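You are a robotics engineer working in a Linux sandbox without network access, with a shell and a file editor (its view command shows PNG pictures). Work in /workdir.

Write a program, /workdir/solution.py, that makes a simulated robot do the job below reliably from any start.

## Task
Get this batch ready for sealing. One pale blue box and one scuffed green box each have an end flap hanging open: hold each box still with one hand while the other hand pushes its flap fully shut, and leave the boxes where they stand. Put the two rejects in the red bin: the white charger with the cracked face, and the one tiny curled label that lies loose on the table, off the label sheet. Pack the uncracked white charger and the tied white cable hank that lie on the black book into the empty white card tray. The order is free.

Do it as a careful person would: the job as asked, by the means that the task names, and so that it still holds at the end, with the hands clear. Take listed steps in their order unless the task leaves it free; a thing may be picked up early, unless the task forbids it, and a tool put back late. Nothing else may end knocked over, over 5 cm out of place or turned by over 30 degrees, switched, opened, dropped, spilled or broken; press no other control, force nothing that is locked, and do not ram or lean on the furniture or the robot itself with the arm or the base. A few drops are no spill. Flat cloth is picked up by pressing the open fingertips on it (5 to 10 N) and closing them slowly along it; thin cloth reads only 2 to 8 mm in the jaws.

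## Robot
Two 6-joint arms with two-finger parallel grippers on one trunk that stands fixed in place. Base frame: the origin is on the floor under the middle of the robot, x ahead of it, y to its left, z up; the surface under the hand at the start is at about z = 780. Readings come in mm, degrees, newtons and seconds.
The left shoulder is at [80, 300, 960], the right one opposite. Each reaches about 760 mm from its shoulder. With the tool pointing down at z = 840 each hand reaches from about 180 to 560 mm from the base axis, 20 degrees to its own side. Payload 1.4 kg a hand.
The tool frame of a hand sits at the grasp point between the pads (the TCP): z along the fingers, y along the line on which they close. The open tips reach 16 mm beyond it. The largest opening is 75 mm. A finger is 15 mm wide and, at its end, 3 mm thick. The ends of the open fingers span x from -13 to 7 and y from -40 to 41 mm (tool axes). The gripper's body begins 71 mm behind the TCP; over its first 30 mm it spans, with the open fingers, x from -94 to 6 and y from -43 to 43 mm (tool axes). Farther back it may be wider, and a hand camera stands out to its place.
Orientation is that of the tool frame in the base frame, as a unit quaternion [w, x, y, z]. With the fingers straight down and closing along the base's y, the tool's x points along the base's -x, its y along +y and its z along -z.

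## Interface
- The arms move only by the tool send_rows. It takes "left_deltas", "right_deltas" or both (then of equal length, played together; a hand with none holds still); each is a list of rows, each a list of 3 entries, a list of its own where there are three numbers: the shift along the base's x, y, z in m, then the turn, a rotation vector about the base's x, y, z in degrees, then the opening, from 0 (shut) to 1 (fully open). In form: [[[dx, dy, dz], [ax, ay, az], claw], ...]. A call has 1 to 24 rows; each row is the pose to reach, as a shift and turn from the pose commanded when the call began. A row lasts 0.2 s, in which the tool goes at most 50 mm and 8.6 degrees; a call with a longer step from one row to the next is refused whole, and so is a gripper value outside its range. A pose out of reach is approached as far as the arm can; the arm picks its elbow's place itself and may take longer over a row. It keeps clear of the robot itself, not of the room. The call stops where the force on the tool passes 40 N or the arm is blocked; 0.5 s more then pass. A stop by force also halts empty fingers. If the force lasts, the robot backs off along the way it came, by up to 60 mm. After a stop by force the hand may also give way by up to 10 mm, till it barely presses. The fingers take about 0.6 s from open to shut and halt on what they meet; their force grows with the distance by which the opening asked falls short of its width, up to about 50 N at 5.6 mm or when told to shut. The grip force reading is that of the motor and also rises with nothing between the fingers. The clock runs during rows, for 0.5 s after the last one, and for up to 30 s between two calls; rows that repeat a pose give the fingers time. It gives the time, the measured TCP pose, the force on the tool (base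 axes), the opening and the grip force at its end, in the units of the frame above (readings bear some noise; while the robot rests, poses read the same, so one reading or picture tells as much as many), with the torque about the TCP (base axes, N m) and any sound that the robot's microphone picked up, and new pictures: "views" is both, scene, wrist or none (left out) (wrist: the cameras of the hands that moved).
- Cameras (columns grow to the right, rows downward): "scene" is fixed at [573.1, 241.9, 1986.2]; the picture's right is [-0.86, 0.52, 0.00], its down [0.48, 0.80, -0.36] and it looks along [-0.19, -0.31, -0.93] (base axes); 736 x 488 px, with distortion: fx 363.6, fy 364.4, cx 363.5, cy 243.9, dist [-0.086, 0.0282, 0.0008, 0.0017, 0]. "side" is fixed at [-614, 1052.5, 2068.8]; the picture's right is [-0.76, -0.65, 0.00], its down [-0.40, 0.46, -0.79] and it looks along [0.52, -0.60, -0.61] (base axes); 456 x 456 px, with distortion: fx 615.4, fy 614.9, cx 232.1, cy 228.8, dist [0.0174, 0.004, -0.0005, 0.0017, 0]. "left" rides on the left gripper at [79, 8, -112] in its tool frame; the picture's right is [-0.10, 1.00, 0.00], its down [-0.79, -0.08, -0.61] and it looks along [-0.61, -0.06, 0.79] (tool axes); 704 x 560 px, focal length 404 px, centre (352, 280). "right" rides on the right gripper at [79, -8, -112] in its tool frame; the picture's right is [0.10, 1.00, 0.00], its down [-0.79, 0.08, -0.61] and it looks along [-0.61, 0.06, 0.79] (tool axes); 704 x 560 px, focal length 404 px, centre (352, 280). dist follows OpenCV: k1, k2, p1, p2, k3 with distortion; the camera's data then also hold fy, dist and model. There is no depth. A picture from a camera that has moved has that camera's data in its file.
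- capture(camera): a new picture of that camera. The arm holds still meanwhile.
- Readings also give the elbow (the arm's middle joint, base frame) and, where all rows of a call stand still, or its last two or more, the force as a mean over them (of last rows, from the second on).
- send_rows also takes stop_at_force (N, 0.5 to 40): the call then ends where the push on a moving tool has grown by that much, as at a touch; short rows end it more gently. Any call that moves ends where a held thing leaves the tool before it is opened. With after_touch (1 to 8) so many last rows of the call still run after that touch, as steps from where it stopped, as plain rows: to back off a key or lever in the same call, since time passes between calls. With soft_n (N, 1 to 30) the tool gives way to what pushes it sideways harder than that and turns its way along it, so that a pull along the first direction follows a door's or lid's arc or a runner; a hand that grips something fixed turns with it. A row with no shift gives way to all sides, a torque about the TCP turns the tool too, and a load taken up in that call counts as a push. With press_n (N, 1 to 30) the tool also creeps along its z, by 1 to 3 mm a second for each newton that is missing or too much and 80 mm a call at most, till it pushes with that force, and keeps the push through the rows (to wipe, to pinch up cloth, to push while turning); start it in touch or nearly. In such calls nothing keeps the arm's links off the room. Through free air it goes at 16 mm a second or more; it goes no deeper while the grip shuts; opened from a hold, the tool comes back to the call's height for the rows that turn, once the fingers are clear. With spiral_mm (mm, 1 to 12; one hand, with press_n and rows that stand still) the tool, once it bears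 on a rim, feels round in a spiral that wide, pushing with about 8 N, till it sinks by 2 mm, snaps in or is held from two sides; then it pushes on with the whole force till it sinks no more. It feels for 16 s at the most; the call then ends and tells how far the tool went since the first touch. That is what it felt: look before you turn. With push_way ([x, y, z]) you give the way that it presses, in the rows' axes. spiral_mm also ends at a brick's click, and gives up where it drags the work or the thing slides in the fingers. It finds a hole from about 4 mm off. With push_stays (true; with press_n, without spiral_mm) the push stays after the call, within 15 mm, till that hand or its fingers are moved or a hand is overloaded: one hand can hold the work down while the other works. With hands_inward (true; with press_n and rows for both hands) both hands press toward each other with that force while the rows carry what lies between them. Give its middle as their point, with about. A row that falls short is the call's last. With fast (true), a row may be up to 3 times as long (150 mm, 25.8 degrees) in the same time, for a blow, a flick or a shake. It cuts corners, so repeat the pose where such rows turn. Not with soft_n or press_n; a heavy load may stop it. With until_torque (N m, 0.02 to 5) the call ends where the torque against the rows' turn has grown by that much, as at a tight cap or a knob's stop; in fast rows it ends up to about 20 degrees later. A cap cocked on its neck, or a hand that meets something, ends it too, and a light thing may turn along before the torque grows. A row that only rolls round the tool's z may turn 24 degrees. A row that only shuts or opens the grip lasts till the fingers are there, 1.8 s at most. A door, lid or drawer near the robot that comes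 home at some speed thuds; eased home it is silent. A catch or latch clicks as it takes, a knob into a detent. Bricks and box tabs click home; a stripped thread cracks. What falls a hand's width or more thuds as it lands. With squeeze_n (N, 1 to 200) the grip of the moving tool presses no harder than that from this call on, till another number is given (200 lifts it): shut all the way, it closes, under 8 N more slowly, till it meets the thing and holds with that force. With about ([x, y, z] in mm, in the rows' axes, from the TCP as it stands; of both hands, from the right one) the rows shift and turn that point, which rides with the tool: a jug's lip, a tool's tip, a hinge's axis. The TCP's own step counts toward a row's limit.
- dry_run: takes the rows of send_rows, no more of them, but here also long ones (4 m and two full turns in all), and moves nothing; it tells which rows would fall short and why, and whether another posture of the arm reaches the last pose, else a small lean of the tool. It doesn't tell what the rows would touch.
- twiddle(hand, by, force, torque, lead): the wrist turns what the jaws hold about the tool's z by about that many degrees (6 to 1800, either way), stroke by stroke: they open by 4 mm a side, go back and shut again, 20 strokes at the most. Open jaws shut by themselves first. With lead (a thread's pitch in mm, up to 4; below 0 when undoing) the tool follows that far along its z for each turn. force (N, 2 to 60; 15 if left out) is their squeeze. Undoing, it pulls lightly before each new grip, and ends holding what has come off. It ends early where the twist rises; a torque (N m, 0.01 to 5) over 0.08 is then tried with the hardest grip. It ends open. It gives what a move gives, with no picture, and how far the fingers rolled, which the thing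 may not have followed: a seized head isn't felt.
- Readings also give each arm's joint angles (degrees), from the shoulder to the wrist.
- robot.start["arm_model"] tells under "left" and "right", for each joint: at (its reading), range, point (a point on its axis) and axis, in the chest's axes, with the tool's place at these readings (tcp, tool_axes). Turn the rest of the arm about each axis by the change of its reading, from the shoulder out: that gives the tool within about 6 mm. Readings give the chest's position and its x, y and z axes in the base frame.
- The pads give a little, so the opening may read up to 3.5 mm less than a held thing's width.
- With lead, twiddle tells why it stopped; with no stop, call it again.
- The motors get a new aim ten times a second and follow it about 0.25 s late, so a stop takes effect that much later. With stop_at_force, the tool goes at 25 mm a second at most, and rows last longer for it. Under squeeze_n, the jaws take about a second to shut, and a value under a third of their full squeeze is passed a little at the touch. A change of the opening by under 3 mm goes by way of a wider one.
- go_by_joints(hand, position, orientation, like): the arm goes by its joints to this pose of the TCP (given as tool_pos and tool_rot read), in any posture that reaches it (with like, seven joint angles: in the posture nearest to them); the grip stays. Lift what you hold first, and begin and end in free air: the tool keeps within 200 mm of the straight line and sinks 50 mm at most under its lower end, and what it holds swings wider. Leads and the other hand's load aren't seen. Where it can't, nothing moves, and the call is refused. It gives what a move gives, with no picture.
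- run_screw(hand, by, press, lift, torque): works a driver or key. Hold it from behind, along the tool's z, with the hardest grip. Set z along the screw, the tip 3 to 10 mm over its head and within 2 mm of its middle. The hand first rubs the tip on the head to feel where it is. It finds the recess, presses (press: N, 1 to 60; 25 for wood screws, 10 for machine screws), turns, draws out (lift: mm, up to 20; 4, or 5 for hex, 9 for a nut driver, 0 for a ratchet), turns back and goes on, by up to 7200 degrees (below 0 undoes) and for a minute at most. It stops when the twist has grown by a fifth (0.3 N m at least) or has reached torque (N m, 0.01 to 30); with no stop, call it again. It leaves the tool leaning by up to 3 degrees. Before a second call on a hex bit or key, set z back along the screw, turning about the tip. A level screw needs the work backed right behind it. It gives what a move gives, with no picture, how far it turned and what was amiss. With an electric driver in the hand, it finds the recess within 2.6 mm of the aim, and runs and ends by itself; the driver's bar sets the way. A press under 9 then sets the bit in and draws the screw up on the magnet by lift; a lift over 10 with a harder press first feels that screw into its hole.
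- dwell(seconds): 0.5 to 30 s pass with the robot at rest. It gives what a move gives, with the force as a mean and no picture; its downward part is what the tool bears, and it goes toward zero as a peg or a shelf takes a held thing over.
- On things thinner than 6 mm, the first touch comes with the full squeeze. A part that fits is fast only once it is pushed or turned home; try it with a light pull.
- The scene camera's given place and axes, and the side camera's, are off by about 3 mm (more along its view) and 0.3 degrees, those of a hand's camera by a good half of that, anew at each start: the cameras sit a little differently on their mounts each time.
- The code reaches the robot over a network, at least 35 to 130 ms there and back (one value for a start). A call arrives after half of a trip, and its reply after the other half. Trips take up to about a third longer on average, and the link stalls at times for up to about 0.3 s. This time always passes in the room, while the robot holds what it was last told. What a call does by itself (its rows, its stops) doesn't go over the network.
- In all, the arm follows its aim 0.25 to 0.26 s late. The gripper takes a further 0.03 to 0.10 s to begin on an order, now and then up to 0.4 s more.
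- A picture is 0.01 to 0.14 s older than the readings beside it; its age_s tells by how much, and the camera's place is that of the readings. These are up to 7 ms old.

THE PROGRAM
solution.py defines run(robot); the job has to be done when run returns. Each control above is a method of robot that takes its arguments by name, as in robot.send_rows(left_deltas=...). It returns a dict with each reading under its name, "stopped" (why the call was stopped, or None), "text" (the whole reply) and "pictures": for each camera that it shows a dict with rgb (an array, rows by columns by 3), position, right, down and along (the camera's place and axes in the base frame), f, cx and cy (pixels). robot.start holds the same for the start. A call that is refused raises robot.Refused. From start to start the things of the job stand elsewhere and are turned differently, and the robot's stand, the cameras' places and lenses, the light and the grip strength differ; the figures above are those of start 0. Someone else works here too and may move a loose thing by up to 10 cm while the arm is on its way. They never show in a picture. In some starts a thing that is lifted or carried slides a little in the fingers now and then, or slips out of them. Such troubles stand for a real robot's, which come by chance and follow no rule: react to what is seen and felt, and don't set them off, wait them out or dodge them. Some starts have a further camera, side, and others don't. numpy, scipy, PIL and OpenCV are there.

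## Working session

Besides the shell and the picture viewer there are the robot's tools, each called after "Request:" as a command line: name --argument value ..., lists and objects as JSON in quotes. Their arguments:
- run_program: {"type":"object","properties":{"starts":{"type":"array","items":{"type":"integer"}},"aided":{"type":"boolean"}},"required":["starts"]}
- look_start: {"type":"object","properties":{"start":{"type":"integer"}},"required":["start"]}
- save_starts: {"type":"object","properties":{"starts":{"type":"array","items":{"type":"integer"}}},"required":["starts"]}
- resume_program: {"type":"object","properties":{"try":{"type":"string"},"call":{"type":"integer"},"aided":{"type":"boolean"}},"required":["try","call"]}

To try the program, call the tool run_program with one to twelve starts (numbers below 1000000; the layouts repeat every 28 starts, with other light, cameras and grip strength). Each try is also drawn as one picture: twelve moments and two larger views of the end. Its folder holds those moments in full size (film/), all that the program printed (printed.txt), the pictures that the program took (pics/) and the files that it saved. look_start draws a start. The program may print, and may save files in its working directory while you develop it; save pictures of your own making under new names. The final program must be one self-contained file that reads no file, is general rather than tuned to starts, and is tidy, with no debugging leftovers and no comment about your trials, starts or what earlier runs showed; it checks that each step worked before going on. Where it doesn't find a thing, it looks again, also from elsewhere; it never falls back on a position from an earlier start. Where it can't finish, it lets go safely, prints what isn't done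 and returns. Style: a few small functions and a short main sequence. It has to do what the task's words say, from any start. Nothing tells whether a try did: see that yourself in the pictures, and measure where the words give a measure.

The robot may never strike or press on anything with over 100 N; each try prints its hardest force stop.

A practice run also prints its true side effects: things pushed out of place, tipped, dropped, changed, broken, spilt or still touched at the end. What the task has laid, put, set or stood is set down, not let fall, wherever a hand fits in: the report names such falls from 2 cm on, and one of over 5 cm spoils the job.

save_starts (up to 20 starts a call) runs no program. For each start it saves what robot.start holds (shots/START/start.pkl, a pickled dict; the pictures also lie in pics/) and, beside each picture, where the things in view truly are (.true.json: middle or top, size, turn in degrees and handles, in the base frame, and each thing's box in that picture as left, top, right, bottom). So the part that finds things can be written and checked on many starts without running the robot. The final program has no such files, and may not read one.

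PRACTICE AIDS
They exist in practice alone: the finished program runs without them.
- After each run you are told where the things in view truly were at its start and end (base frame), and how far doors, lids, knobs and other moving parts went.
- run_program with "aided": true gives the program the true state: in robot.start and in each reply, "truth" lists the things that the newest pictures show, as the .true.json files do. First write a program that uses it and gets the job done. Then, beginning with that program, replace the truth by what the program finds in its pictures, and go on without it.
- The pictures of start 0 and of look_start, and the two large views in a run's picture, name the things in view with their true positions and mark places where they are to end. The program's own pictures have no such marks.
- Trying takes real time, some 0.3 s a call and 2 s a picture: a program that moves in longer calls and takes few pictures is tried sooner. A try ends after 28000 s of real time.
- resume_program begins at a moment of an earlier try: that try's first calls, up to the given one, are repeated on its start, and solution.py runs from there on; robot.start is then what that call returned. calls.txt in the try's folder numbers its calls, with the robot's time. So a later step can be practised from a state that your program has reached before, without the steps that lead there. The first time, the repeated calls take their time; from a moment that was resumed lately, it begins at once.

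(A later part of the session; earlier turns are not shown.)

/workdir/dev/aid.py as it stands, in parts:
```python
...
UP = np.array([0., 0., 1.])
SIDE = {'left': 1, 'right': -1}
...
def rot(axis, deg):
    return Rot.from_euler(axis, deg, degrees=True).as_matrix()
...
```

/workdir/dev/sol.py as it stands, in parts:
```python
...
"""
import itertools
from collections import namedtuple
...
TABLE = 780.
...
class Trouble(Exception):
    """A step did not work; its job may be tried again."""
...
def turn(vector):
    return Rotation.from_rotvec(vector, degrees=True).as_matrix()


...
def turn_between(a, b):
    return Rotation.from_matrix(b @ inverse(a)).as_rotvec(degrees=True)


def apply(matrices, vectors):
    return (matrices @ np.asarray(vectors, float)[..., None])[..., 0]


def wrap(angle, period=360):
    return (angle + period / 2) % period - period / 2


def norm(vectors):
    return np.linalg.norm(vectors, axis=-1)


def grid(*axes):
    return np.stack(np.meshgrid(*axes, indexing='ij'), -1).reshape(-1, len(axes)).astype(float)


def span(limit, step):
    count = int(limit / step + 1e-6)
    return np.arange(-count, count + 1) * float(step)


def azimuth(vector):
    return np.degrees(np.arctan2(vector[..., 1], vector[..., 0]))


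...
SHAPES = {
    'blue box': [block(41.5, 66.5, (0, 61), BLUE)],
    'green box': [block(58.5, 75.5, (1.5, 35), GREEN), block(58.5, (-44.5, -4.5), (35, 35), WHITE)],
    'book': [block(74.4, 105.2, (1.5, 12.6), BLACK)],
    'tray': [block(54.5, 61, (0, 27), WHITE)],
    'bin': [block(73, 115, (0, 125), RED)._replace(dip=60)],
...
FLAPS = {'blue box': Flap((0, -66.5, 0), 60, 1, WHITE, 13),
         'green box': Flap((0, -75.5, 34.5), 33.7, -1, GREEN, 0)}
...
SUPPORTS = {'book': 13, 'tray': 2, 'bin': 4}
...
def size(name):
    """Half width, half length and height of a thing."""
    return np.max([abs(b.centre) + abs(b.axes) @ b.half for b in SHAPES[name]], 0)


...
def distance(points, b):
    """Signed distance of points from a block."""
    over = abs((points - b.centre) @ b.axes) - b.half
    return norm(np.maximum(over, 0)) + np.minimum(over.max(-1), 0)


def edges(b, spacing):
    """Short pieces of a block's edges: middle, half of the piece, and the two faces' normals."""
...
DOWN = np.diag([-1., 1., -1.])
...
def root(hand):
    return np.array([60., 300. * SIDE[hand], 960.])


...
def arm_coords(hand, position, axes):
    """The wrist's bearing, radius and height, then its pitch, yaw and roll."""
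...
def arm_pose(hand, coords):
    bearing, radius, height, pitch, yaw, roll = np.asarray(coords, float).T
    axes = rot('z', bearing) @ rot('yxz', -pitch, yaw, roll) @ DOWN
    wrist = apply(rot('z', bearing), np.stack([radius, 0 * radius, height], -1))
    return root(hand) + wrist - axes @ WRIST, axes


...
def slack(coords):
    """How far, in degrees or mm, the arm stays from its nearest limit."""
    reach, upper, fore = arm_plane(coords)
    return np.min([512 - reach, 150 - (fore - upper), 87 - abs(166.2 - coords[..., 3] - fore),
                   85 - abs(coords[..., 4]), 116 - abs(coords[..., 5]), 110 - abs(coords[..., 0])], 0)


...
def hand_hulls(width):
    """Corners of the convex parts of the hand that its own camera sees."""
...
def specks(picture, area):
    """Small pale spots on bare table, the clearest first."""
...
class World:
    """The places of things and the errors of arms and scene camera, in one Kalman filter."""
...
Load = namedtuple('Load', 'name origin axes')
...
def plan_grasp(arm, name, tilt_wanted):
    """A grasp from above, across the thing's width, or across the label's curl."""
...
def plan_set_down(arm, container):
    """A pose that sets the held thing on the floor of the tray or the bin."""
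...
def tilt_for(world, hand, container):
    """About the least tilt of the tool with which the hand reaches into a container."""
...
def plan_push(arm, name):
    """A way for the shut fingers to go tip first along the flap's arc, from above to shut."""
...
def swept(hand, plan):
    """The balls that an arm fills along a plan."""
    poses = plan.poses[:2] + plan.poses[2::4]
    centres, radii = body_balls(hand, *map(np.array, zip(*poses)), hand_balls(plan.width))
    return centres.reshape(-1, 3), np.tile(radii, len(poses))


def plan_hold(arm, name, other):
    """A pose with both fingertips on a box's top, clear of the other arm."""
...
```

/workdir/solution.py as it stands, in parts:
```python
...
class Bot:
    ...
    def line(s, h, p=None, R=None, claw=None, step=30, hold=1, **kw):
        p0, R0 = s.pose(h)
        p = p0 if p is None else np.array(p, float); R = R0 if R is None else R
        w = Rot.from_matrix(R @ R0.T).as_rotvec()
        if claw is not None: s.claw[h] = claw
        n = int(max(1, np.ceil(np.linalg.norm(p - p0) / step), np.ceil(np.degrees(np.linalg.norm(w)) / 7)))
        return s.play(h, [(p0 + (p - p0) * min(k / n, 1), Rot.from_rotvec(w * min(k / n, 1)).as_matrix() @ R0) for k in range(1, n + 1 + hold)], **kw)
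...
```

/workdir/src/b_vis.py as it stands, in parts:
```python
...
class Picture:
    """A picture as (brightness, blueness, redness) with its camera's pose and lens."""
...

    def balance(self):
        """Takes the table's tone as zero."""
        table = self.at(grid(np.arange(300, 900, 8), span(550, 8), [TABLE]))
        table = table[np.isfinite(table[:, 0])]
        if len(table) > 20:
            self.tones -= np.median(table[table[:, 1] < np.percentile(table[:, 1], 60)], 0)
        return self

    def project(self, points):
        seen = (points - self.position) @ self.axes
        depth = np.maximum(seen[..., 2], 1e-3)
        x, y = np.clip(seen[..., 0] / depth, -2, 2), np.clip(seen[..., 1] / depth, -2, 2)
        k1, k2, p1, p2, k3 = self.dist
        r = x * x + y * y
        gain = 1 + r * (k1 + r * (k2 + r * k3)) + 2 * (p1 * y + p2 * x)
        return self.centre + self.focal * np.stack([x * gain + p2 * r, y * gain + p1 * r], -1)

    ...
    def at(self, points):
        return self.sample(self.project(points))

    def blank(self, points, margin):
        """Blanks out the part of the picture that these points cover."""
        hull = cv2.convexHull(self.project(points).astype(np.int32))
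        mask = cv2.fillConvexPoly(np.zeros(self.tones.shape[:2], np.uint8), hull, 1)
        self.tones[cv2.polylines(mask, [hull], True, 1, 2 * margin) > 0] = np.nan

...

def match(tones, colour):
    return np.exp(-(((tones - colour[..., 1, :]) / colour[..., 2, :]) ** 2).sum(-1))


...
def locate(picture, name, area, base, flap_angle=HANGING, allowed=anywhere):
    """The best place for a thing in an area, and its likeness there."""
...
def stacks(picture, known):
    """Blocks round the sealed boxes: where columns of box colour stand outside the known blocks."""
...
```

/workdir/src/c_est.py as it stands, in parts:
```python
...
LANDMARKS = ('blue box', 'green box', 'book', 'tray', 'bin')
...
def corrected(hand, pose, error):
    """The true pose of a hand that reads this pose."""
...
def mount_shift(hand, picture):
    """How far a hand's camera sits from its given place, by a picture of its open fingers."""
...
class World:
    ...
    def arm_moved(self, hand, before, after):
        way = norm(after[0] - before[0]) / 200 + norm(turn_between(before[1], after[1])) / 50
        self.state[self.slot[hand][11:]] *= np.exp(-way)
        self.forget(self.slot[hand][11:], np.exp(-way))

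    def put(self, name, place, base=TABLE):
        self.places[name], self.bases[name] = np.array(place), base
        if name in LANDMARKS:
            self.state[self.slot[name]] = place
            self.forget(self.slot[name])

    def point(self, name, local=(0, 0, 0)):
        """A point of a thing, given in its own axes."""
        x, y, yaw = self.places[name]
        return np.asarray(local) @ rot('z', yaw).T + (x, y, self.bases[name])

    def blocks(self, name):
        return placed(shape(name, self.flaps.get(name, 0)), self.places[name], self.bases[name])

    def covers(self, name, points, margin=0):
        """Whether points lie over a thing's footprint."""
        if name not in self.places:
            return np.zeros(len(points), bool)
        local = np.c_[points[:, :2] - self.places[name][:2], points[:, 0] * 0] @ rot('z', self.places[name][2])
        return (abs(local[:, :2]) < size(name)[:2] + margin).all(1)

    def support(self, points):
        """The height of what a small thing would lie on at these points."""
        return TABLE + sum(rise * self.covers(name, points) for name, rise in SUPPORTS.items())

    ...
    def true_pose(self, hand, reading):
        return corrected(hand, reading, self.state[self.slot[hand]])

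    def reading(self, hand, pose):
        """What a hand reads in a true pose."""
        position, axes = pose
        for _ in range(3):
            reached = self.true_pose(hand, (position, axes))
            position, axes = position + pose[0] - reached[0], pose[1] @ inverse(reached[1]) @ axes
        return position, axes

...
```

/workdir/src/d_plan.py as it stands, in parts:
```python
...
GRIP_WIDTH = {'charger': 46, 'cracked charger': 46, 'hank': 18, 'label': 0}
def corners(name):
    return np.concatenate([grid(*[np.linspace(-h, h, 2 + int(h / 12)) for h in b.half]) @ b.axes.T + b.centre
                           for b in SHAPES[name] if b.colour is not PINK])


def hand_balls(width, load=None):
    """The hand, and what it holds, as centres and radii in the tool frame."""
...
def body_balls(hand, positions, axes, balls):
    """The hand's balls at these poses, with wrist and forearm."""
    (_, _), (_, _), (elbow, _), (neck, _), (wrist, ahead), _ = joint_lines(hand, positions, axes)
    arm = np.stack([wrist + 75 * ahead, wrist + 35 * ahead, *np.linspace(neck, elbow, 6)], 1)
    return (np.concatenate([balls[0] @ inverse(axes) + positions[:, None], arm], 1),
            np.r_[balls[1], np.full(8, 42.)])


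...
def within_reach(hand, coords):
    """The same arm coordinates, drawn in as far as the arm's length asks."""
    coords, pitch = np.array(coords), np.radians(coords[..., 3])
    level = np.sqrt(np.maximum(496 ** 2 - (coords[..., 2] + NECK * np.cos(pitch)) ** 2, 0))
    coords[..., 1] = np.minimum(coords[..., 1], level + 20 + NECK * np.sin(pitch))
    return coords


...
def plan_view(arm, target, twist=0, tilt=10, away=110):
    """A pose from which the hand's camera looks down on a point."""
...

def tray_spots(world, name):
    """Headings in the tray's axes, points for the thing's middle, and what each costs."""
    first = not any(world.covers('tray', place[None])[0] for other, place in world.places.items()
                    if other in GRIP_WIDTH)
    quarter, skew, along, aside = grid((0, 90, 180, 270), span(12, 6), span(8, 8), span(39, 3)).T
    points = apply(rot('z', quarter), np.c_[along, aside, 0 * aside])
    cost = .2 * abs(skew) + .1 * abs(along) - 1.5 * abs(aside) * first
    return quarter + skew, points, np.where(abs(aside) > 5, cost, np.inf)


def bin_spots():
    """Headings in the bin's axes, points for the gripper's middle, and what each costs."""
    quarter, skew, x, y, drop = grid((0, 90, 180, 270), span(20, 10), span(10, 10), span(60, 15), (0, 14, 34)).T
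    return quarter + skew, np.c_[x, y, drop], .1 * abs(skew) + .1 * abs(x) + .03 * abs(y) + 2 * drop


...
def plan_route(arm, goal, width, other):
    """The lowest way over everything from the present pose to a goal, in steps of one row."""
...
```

```bash
cd /workdir/src; python3 - <<'E'
import re
p='b_vis.py'; s=open(p).read()
old=s[s.index('    def balance(self):'):s.index('    def project(self')]
s=s.replace(old,'')
s=s.replace('''def match(tones, colour):''','''def table_tone(pictures):
    """The tone that bare table has in these pictures of one camera."""
    points = grid(np.arange(300, 900, 8), span(450, 8), [TABLE])
    tones = np.concatenate([picture.at(points) for picture in pictures])
    tones = tones[np.isfinite(tones[:, 0])]
    return np.median(tones[tones[:, 1] < np.percentile(tones[:, 1], 60)], 0)


def match(tones, colour):''',1)
open(p,'w').write(s)

p='d_plan.py'; s=open(p).read()
old=s[s.index('def tray_spots'):s.index('def bin_spots')]
s=s.replace(old,'''def tray_spots(world, name):
    """Headings in the tray's axes, points for the thing's middle, and what each costs."""
    first = not any(world.holds('tray', other) for other in GRIP_WIDTH)
    quarter, skew, along, aside = grid((0, 90, 180, 270), span(12, 6), span(8, 8), span(39, 3)).T
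    points = apply(rot('z', quarter), np.c_[along, aside, 0 * aside])
    wall = np.where(quarter % 180, *size('tray')[:2]) - GRIP_WIDTH[name] / 2 - 18
    cost = .2 * abs(skew) + .1 * abs(along) + first * (.8 * abs(abs(aside) - wall) - .8 * wall)
    return quarter + skew, points, np.where(abs(aside) > 5, cost, np.inf)


''')
open(p,'w').write(s)

p='c_est.py'; s=open(p).read()
s=s.replace('''    def support(self, points):''','''    def holds(self, container, name):
        return name in self.places and self.covers(container, self.places[name][None])[0]

    def support(self, points):''')
open(p,'w').write(s)
E
cat > e_arm.py <<'E'
# ---------------------------------------------------------------- moving

class Arm:
    """One arm with its camera. It is given true poses and sends the rows that lead there."""

    def __init__(self, robot, world, hand):
        self.robot, self.world, self.hand = robot, world, hand
        self.other, self.load, self.opening, self.zero = None, None, 75, np.zeros(3)
        self.note(robot.start)
        picture, (position, axes) = Picture(robot.start['pictures'][hand]), self.reading
        self.eye = (picture.position - position) @ axes, axes.T @ picture.axes
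        self.seen_from = self.reading

    def note(self, reply):
        w, x, y, z = reply[self.hand + '_tool_rot']
        self.reading = np.array(reply[self.hand + '_tool_pos']), Rotation.from_quat([x, y, z, w]).as_matrix()
        self.width, self.reply = reply[self.hand + '_width'], reply

    @property
    def pose(self):
        return self.world.true_pose(self.hand, self.reading)

    def balls(self):
        position, axes = self.pose
        centres, radii = body_balls(self.hand, position[None], axes[None], hand_balls(self.width, self.load))
        return centres[0], radii

    def send(self, poses, step=45, **options):
        """Goes through poses in rows no longer than step; tells why it was stopped, if it was."""
        path = [self.reading]
        for pose in poses:
            (position, axes), goal = path[-1], self.world.reading(self.hand, pose)
            shift, spin = goal[0] - position, turn_between(axes, goal[1])
            count = int(max(norm(shift) / step, norm(spin) / 8)) + 1
            path += [(position + shift * k / count, turn(spin * k / count) @ axes) for k in range(1, count + 1)]
        for first in range(0, len(path) - 1, 24):
            position, axes = path[first]
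            rows = [[((p - position) / 1000).tolist(), turn_between(axes, a).tolist(), self.opening / 75]
                    for p, a in path[first + 1:first + 25]]
            reply = self.robot.send_rows(**{self.hand + '_deltas': rows}, **options)
            self.note(reply)
            self.other.note(reply)
            if reply['stopped']:
                break
        return reply['stopped']

    def move(self, poses, step=45):
        """Goes through free air."""
        stopped = self.send(poses, step)
        if stopped:
            raise Trouble('the %s hand was stopped: %s' % (self.hand, stopped))

    def settle(self, pose, tolerance=1.5):
        """Works off what friction and sag leave between the hand and a pose in free air."""
        for _ in range(8):
            if norm(self.pose[0] - pose[0]) < tolerance and norm(turn_between(self.pose[1], pose[1])) < tolerance:
                break
            self.move([pose])

    def travel(self, goal, opening=None):
        """Goes over everything to a pose. An empty hand takes the given opening on the way."""
        if opening is not None and not self.load:
            self.opening = opening
        self.move(zip(*plan_route(self, goal, max(self.width, self.opening * (not self.load)), self.other.balls())))
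        self.settle(goal, 6)

    def grip(self, opening):
        self.opening = opening
        return self.send([self.pose])

    def rise(self, height):
        """Goes straight up till the hand is at this height."""
        position, axes = self.pose
        coords = arm_coords(self.hand, position + max(height - position[2], 0) * UP, axes)
        self.send([arm_pose(self.hand, within_reach(self.hand, coords))], 15)

    def park(self):
        self.travel(arm_pose(self.hand, (80 * SIDE[self.hand], 270, 190, 10, 0, 0)))

    def capture(self):
        """A picture in the tool frame."""
        picture = Picture(self.robot.capture(camera=self.hand)['pictures'][self.hand])
        picture.position, picture.axes = self.eye
        picture.tones -= self.zero
        return picture

    def observe(self, picture, reading, watched=None):
        """Sets a picture into the room and learns from the landmarks in it."""
        def aim(error):
            position, axes = corrected(self.hand, reading, error)
            return position + axes @ self.eye[0], axes @ self.eye[1]

        picture.position, picture.axes = self.eye
        for hull in hand_hulls(self.width):
            picture.blank(hull, 4)
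        if self.load:
            picture.blank(corners(self.load.name) @ self.load.axes.T + self.load.origin, 14)
        self.world.arm_moved(self.hand, self.seen_from, reading)
        self.seen_from = reading
        if watched in LANDMARKS:
            picture.position, picture.axes = aim(self.world.state[self.world.slot[self.hand]])
            notice_move(self.world, picture, watched)
        self.world.observe(picture, self.hand, aim)
        return picture

    def look(self, watched=None):
        return self.observe(self.capture(), self.reading, watched)
E
cat > f_find.py <<'E'
# ---------------------------------------------------------------- finding

WORK_AREA = (220, 760, -720, 620)
SURVEY = {'left': (('book', 0), ('tray', -40), ('green box', 30), ('blue box', -20)),
          'right': (('blue box', 30), ('green box', -30), ('cracked charger', 40), ('bin', -20))}


def around(place, reach):
    return place[0] - reach, place[0] + reach, place[1] - reach, place[1] + reach


def apart(a, b):
    """How far two places differ, a degree counting like a millimetre."""
    return max(norm(a[:2] - b[:2]), abs(wrap(a[2] - b[2])))


def best_place(world, picture, name, area):
    """Where in an area a thing shows best, off the other things, and how well."""
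    def allowed(points):
        if name in FLAPS:
            return np.max([norm(points - root(hand)[:2]) for hand in SIDE], 0) < 735
        points = np.c_[points, np.full(len(points), TABLE + 17)]
        free = np.all([distance(points, b) > 10 for b in ROOM + world.stacks], 0)
        return free & ~np.any([world.covers(other, points, 3) for other in world.places
                               if other != name and (other != 'book' or name in LANDMARKS)] + [~free], 0)

    def base(points):
        return TABLE if name in LANDMARKS else world.support(points)

    place, score = locate(picture, name, area, base, world.flaps.get(name, 0), allowed)
    if name in world.places and name in ('book', 'tray', 'hank'):
        place[2] = world.places[name][2] + wrap(place[2] - world.places[name][2], 180)
    return place, base(place[None]) + np.zeros(1), score


def find(world, picture, name, area, least=.4):
    """Takes a thing's place from a picture; tells whether it shows there."""
    place, (base,), score = best_place(world, picture, name, area)
    if score > least:
        world.put(name, place, base)
    return score > least


def notice_move(world, picture, name):
    """Takes a new place for a landmark that clearly shows better there than where it stood."""
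    known = world.places[name]
    place, _, score = best_place(world, picture, name, around(known, 120))
    stayed = best_place(world, picture, name, around(known, 1))[2] if apart(place, known) > 8 else score
    if score > max(stayed + .15, .4):
        world.put(name, place)


def scene_picture(robot, world):
    """A picture of the scene camera, its pose corrected, and that pose for any error."""
    picture = Picture(robot.capture(camera='scene')['pictures']['scene'])
    picture.tones -= table_tone([picture])
    position, axes = picture.position, picture.axes

    def aim(error):
        return position + error[3:], turn(error[:3]) @ axes

    picture.position, picture.axes = aim(world.state[world.slot['scene']])
    return picture, aim


def overview(robot, world):
    """Finds the larger things, and the pale specks among which the label is."""
    picture, aim = scene_picture(robot, world)
    for name in FLAPS:
        find(world, picture, name, WORK_AREA, .3)
    world.stacks = stacks(picture, [b for name in world.places for b in world.blocks(name)])
    for name in ('book', 'tray', 'bin'):
        find(world, picture, name, WORK_AREA, .3)
    world.observe(picture, 'scene', aim)
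    return picture


def survey(arm):
    """Looks at the landmarks from several sides, to learn the arm's errors and its camera's."""
    shots = []
    for name, twist in SURVEY[arm.hand]:
        if name in arm.world.places:
            arm.travel(plan_view(arm, arm.world.point(name), twist, away=150), 75)
            shots.append((arm.capture(), arm.reading))
    mean = copy.copy(shots[0][0])
    mean.tones = np.mean([picture.tones for picture, _ in shots], 0)
    arm.eye = arm.eye[0] + mount_shift(arm.hand, mean), arm.eye[1]
    pictures = [arm.observe(*shot) for shot in shots]
    arm.zero = table_tone(pictures)
    for picture in pictures:
        picture.tones -= arm.zero
    return pictures
E
grep -n "balance" *.py ../dev/t[vpe].py
```

```text
../dev/tv.py:18:    pic=Picture(d).balance(); im=cv2.resize(d['rgb'][...,::-1],None,fx=3,fy=3,interpolation=cv2.INTER_CUBIC); out=[]; known=[]
```

```bash
cd /workdir/src; sed -i 's/^import itertools/import copy\nimport itertools/' a_geo.py
cat >> f_find.py <<'E'


def sight(arm, name, reach=120):
    """Looks from where the hand is and updates a thing's place; tells whether it shows."""
    picture = arm.look(name)
    return name in LANDMARKS or find(arm.world, picture, name, around(arm.world.places[name], reach))


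def hints(arm, name):
    """Points to look at for a thing: where it was, what the scene camera shows, then all over."""
    world = arm.world
    if name in world.places:
        yield world.places[name][:2]
    arm.park()
    arm.other.park()
    picture = scene_picture(arm.robot, world)[0]
    if name == 'label':
        yield from (point for point in specks(picture, WORK_AREA)
                    if not any(world.covers(other, point[None], 12)[0] for other in world.places if other != name))
    else:
        yield best_place(world, picture, name, WORK_AREA)[0][:2]
    yield from grid((380, 560), np.arange(550, -250, -180) * SIDE[arm.hand])


def search(arm, name):
    for point in hints(arm, name):
        if norm(point - root(arm.hand)[:2]) < 735:
            arm.travel(plan_view(arm, np.r_[point, TABLE]), 75)
            if find(arm.world, arm.look(), name, around(point, 130)):
                return
    raise Trouble('it was not found')
E
cat > g_job.py <<'E'
# ---------------------------------------------------------------- the jobs

def follow(plan, before, after):
    """A plan carried along with its thing from one place to another."""
    spin = rot('z', after[2] - before[2])
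    return plan._replace(poses=[(spin @ (position - (*before[:2], 0)) + (*after[:2], 0), spin @ axes)
                                for position, axes in plan.poses])


def approach(arm, name, planner):
    """Goes over a thing and looks, anew if it has moved; gives a plan that fits its place."""
    places = arm.world.places
    for _ in range(4):
        before, plan = places[name], planner()
        arm.travel(plan.poses[0], plan.width)
        if not sight(arm, name):
            search(arm, name)
        elif apart(before, places[name]) < 9:
            return follow(plan, before, places[name])
    raise Trouble('the %s does not show at one place' % name)


def close_in(arm, name, plan):
    """Comes down to just over a thing and aims once more."""
    before = arm.world.places[name]
    arm.move(plan.poses[:2], 10)
    arm.settle(plan.poses[1], 3)
    if not sight(arm, name, 20) or apart(before, arm.world.places[name]) > 9:
        raise Trouble('the %s is no longer where it was' % name)
    return follow(plan, before, arm.world.places[name])


def lower(arm, poses):
    """Comes down through poses, true to each; a touch ends it. Gives the height still to go."""
    arm.settle(poses[0])
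    for pose in poses[1:]:
        for _ in range(4):
            if arm.send([pose], 5, stop_at_force=12):
                return arm.pose[0][2] - poses[-1][0][2]
            if norm(arm.pose[0] - pose[0]) < 1.5:
                break
    return arm.pose[0][2] - poses[-1][0][2]


def taken(arm, name):
    """The thing as it sits in the shut jaws, squared and centred by them."""
    position, axes = arm.pose
    origin, own = (arm.world.point(name) - position) @ axes, axes.T @ rot('z', arm.world.places[name][2])
    across_jaws = own[:, int(name == 'label')]
    square = turn(np.degrees(np.cross(across_jaws, (0, np.sign(across_jaws[1]), 0))))
    middle = own[:, 2] * size(name)[2] / 2
    return Load(name, (origin + middle) * (1, 0, 1) - square @ middle, square @ own)


def pick_up(arm, name, container):
    world = arm.world
    if name not in world.places:
        search(arm, name)
    plan = approach(arm, name, lambda: plan_grasp(arm, name, tilt_for(world, arm.hand, container)))
    plan = close_in(arm, name, plan)
    if lower(arm, plan.poses[1:]) > 6:
        raise Trouble('the fingers met something over the %s' % name)
    arm.grip(0)
    if abs(arm.width - GRIP_WIDTH[name]) > 9:
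        arm.grip(plan.width)
        raise Trouble('the jaws did not close on the %s' % name)
    arm.load = taken(arm, name)
    place = world.places.pop(name)
    arm.move(plan.poses[-2::-1], 10)
    if find(world, arm.look(), name, around(place, 30)):
        arm.load = None
        raise Trouble('the %s stayed behind' % name)


def set_down(arm, container):
    world, load = arm.world, arm.load
    plan = approach(arm, container, lambda: plan_set_down(arm, container))
    arm.move(plan.poses[:2], 10)
    arm.settle(plan.poses[1], 3)
    arm.look()
    lower(arm, plan.poses[1:])
    position, axes = arm.pose
    arm.grip(plan.width)
    arm.load = None
    world.put(load.name, (*(position + axes @ load.origin)[:2], azimuth(axes @ load.axes[:, 0])),
              TABLE + SUPPORTS[container])
    arm.move(plan.poses[-2::-1], 10)
    arm.look()


def carry(arm, name, container):
    if not arm.load:
        pick_up(arm, name, container)
    set_down(arm, container)


def roles(arms, name):
    """The arm that pushes a flap and the one that holds its box."""
    costs = {}
    for pusher in arms:
        try:
            push = plan_push(pusher, name)
            costs[pusher] = push.cost + plan_hold(pusher.other, name, swept(pusher.hand, push)).cost
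        except Trouble:
            continue
    if not costs:
        raise Trouble('the two hands do not fit at the %s' % name)
    pusher = min(costs, key=costs.get)
    return pusher, pusher.other


def shut_flap(arms, name):
    for arm in arms:
        arm.park()
    pusher, holder = roles(arms, name)
    world = pusher.world
    push = approach(pusher, name, lambda: plan_push(pusher, name))
    before = world.places[name]
    hold = approach(holder, name, lambda: plan_hold(holder, name, swept(pusher.hand, push)))
    hold = close_in(holder, name, hold)
    holder.settle(hold.poses[1])
    holder.send([holder.pose] * 12, press_n=10, push_way=[0, 0, -1], push_stays=True)
    push = close_in(pusher, name, follow(push, before, world.places[name]))
    inward = rot('z', world.places[name][2])[:, 1]
    pusher.settle(push.poses[1])
    for part in (push.poses[2:4], push.poses[4:7], push.poses[7:9], push.poses[9:]):
        pusher.send(part, 5, stop_at_force=25)
    pusher.look()
    for _ in range(8):
        position, axes = push.poses[-1]
        aside = (position - pusher.pose[0]) - inward * (inward @ (position - pusher.pose[0]))
        if pusher.send([(pusher.pose[0] + 3 * inward + aside, axes)], 5, stop_at_force=25) or 'click' in pusher.reply['text']:
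            break
    pusher.look()
    pusher.move([push.poses[5], push.poses[1]], 10)
    pusher.look()
    pusher.move(push.poses[:1], 10)
    pusher.look()
    world.flaps[name] = 0
    holder.move(hold.poses[:1], 10)


def attempt(arms, task, job, *arguments):
    for _ in range(3):
        try:
            return job(*arguments)
        except Trouble as trouble:
            reason = trouble
            for arm in arms:
                arm.rise(900)
    print('Not done: %s (%s).' % (task, reason))


def run(robot):
    world = World()
    arms = left, right = Arm(robot, world, 'left'), Arm(robot, world, 'right')
    left.other, right.other = right, left
    for arm in arms:
        arm.rise(980)
        arm.park()
    picture = overview(robot, world)
    pictures = survey(left)
    for name in ('charger', 'hank'):
        find(world, pictures[0], name, around(world.places['book'], 130))
    find(world, picture, 'cracked charger', WORK_AREA)
    left.park()
    survey(right)
    for arm, name, container in JOBS(left, right):
        attempt(arms, name, carry, arm, name, container)
    for name in FLAPJOBS:
        attempt(arms, name, shut_flap, arms, name)
    for arm in arms:
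        arm.park()
E
cat > ../dev/wrap.py <<'E'


# ================= dev wrapper
import time, pickle, traceback
np.set_printoptions(precision=1, suppress=True, linewidth=220)
JOBS = lambda l, r: [(r, 'label', 'bin'), (r, 'cracked charger', 'bin'), (l, 'charger', 'tray'), (l, 'hank', 'tray')]
FLAPJOBS = list(FLAPS)
G = type('G', (), dict(n=0, clock=0, depth=0, looks=[], rgb=None, arms={}))
def log(*a):
    print(*a, file=open('log.txt', 'a'))
class Proxy:
    def __init__(s, r): s.r = r; s.start = r.start; s.Refused = r.Refused
    def capture(s, **k):
        G.n += 1; o = s.r.capture(**k); G.rgb = o['pictures'][k['camera']]; return o
    def send_rows(s, **k):
        G.n += 1; o = s.r.send_rows(**k); G.clock = o['clock']; return o
_pinit = Picture.__init__
def pinit(s, d):
    _pinit(s, d); s.rgb = d['rgb']; s.n = G.n
Picture.__init__ = pinit
_send = Arm.send
def send(s, poses, step=45, **o):
    poses = list(poses); r = _send(s, poses, step, **o); h = s.hand; G.arms[h] = s
    extra = [l[:200] for l in s.reply['text'].split('\n') if not l.startswith(('left_', 'right_', 'chest', 'clock', 'left joints', 'right joints', 'truth'))]
    log('   %3d %5.1f' % (G.n, G.clock), h[0], len(poses), poses[-1][0], 'err', s.pose[0] - poses[-1][0], '%.1f' % norm(turn_between(s.pose[1], poses[-1][1])), 'F', np.array(s.reply[h + '_ft_force']), 'w', s.width, 'G' if o else '', extra or '')
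    return r
Arm.send = send
def draw(im, pic, blocks, col, k=1):
    for b in blocks:
        if (b.centre - pic.position) @ pic.axes[:, 2] < 50 + .3 * b.half.max(): continue
        m, p, o, t = edges(b, 1000)
        for a, c in zip(m - p, m + p):
            u = pic.project(np.array([a, c]) @ b.axes.T + b.centre) * k
            cv2.line(im, tuple((u[0] * 8 - 4).astype(int)), tuple((u[1] * 8 - 4).astype(int)), col, 1, cv2.LINE_AA, 3)
def overlay(w, pic, cam):
    im = (255 * (pic.rgb[..., ::-1] / 255) ** .75).astype(np.uint8).copy()
    for n in w.places: draw(im, pic, w.blocks(n), (0, 255, 255) if n in LANDMARKS else (255, 0, 255))
    draw(im, pic, w.stacks, (255, 255, 0))
    a = G.arms.get(cam)
    if a and a.load:
        p, R = a.pose
        draw(im, pic, [b._replace(centre=p + R @ (a.load.origin + a.load.axes @ b.centre), axes=R @ a.load.axes @ b.axes) for b in SHAPES[a.load.name]], (0, 255, 0))
    cv2.imwrite('v%03d.jpg' % pic.n, im[:400] if cam != 'scene' else im); pic.cam = cam
_obs = World.observe
def obs(w, pic, cam, aim):
    sh = []; ff = w.fine_fit; p0, a0 = aim(w.state[w.slot[cam]])
    def spy(*a):
        o = ff(*a); sh.append((o[2], len(a[1]))); return o
    w.fine_fit = spy; ok = _obs(w, pic, cam, aim); del w.fine_fit
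    at = np.array([0, 0, 140. if cam != 'scene' else 1200])
    log('  look', pic.n, cam, ok, '%.2f/%d' % (sh[-1] if sh else (0, 0)), 'jump', pic.position + pic.axes @ at - p0 - a0 @ at, '%.1f' % norm(turn_between(a0, pic.axes)))
    overlay(w, pic, cam); a = G.arms.get(cam)
    G.looks.append(dict(n=pic.n, cam=cam, position=pic.position, axes=pic.axes, world=copy.deepcopy(w.__dict__), arm=a and {k: v for k, v in a.__dict__.items() if k in ('hand', 'load', 'opening', 'zero', 'reading', 'width', 'eye')}))
    return ok
World.observe = obs
_bp = best_place
def best_place(w, pic, name, area):
    t = time.process_time(); o = _bp(w, pic, name, area)
    log('  best', pic.n, name, o[0], '%.2f' % o[2], 'd', o[0] - w.places[name] if name in w.places else '', '%.1fs' % (time.process_time() - t)); return o
_find = find
def find(w, pic, *a):
    o = _find(w, pic, *a)
    if hasattr(pic, 'cam'): overlay(w, pic, pic.cam)
    return o
def traced(name):
    f = globals()[name]
    def g(*a, **k):
        t = time.process_time(); tag = [x if isinstance(x, str) else x.hand for x in a if isinstance(x, (str, Arm))]
        if not name.startswith('plan'): log('>', name, *tag, '@%d' % G.n)
        try: o = f(*a, **k)
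        except Trouble as e:
            log('!!', name, *tag, e); raise
        if isinstance(o, Plan):
            p, R = o.poses[-1]; e = Rotation.from_matrix(R @ DOWN).as_euler('ZXY', degrees=True)
            log('  ' + name, *tag, p, 'head %.0f tilt %.0f lean %.0f w %.0f cost %.0f slack %.0f' % (e[0], -e[2], e[1], o.width, o.cost, slack(arm_coords(a[0].hand, p, R))), '%.1fs' % (time.process_time() - t))
        if name == 'mount_shift': log('  mount', o)
        return o
    globals()[name] = g
for n_ in TRACED if 'TRACED' in globals() else ('mount_shift', 'survey', 'search', 'pick_up', 'set_down', 'shut_flap', 'plan_grasp', 'plan_set_down', 'plan_push', 'plan_hold'): traced(n_)
_run = run
def run(robot):
    try: _run(Proxy(robot))
    except Exception:
        log(traceback.format_exc()); print(traceback.format_exc()[-600:])
    log('END calls', G.n, 'clock', G.clock, 'cpu %.0f' % time.process_time())
    for l in G.looks:
        l['world']['stacks'] = [tuple(b) for b in l['world']['stacks']]
        if l['arm'] and l['arm']['load']: l['arm']['load'] = tuple(l['arm']['load'])
    pickle.dump(G.looks, open('looks.pkl', 'wb'))
E
cat > ../dev/mk.sh <<'E'
cd /workdir/src; python3 -c "
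import glob
open('/workdir/dev/sol.py','w').write('\n\n'.join(open(f).read().rstrip('\n')+'\n' for f in sorted(glob.glob('[a-z]_*.py'))))"
cat /workdir/dev/sol.py /workdir/dev/wrap.py > /workdir/solution.py
E
sh ../dev/mk.sh; cd ..; python3 -c "import solution"; cd dev; python3 tp.py t 0 9 13
```

```text
0 charg: c4 t5 l0 z812 sl37 rm8 > c-7 t5 l0 z801 sl34 rm5 d0 | hank: c2 t5 l0 z812 sl45 rm8 > c7 t5 l0 z800 sl27 rm4 d0 6s
9 charg: c3 t35 l0 z813 sl52 rm8 > c-7 t35 l0 z801 sl46 rm7 d0 | hank: c5 t35 l0 z813 sl21 rm8 > c15 t35 l0 z801 sl41 rm3 d0 9s
13 charg: c5 t45 l0 z812 sl23 rm8 > c4 t50 l-10 z805 sl20 rm7 d11 | hank: c3 t45 l-0 z812 sl52 rm8 > c21 t50 l10 z804 sl29 rm3 d11 10s
```

Request:
run_program --starts '[0]'

```text
start 0: the program ran to its end; ended at 387 s after 231 calls; force stops 0; side effects: none; picture: runs/010_start0/film.png
truly, at the start (base frame, mm): unsealed speaker box middle [470.0, -110.0, 811.0], turned -90.0 degrees; flap of the unsealed speaker box middle [379.0, -110.0, 801.0], turned to 51.4 degrees (shut 0.0, open 70.0); scuffed charger box middle [320.0, 60.0, 799.0], turned 0.0 degrees; flap of the scuffed charger box middle [320.0, -28.0, 802.0], turned to 47.6 degrees (shut 0.0, open 70.0); cracked wall charger middle [515.0, -309.0, 793.0], turned 35.0 degrees; curled stray label middle [380.0, -250.0, 780.0], turned -90.0 degrees; wall charger middle [469.0, 406.0, 806.0], turned 160.0 degrees; card tray inside top [490.0, 137.0, 782.0], turned -175.0 degrees; tied cable hank middle [422.0, 338.0, 801.0], turned -87.0 degrees; curled stray label end middle [374.0, -250.0, 784.0], turned to -64.0 degrees (shut 0.0, open 90.0); tally book middle [450.0, 370.0, 786.0], turned 0.0 degrees; rear flap of the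 scuffed charger box middle [320.0, 134.0, 796.0], turned to 0.0 degrees (shut 0.0, open 70.0); flap of the sealed speaker box marked f middle [608.0, -331.0, 874.0], turned to -0.0 degrees (shut 0.0, open 70.0); reject bin middle [381.0, -509.0, 842.0], turned 39.0 degrees; card tray middle [490.0, 137.0, 793.0], turned -175.0 degrees; pocket speaker middle [476.0, -110.0, 805.0], turned -90.0 degrees
truly, at the end (base frame, mm): unsealed speaker box middle [474.0, -106.0, 811.0], turned -89.0 degrees; flap of the unsealed speaker box middle [409.0, -107.0, 812.0], turned to -0.0 degrees (shut 0.0, open 70.0); scuffed charger box middle [321.0, 58.0, 799.0], turned 0.0 degrees; flap of the scuffed charger box middle [321.0, -16.0, 796.0], turned to 0.0 degrees (shut 0.0, open 70.0); cracked wall charger middle [515.0, -309.0, 793.0], turned 35.0 degrees; reject bin top [381.0, -509.0, 784.0], turned 39.0 degrees; wall charger middle [487.0, 155.0, 797.0], turned 95.0 degrees; card tray inside top [490.0, 135.0, 782.0], turned -175.0 degrees; tied cable hank middle [491.0, 100.0, 791.0], turned -80.0 degrees; reject bin middle [381.0, -509.0, 842.0], turned 39.0 degrees; tally book middle [450.0, 370.0, 786.0], turned 0.0 degrees
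truly, parts that move: flap of the unsealed speaker box turns from 0 (shut) to 70 (open) degrees: 51.4 at the start, -0 to 51.6 on the way, -0 at the end; flap of the scuffed charger box turns from 0 (shut) to 70 (open) degrees: 47.6 at the start, -0 to 48.1 on the way, 0 at the end; curled stray label end turns from 0 (shut) to 90 (open) degrees: -64 at the start, -91 to -64 on the way, -89.3 at the end; rear flap of the scuffed charger box turns from 0 (shut) to 70 (open) degrees: 0 at the start, 0 to 0 on the way, 0 at the end; flap of the sealed speaker box marked f turns from 0 (shut) to 70 (open) degrees: -0 at the start, -0 to -0 on the way, -0 at the end; flap of the sealed speaker box marked d turns from 0 (shut) to 70 (open) degrees: 0 at the start, 0 to 0 on the way, 0 at the end; flap of the sealed charger box marked c turns from 0 (shut) to 70 (open) degrees: 0 at the start, 0 to 0 on the way, 0 at the end; seal end of the loosely sealed speaker box turns from 0 (shut) to 90 (open) degrees: 22 at the start, 22 to 22 on the way, 22 at the end
Not done: cracked charger (the right hand has no way there).
```

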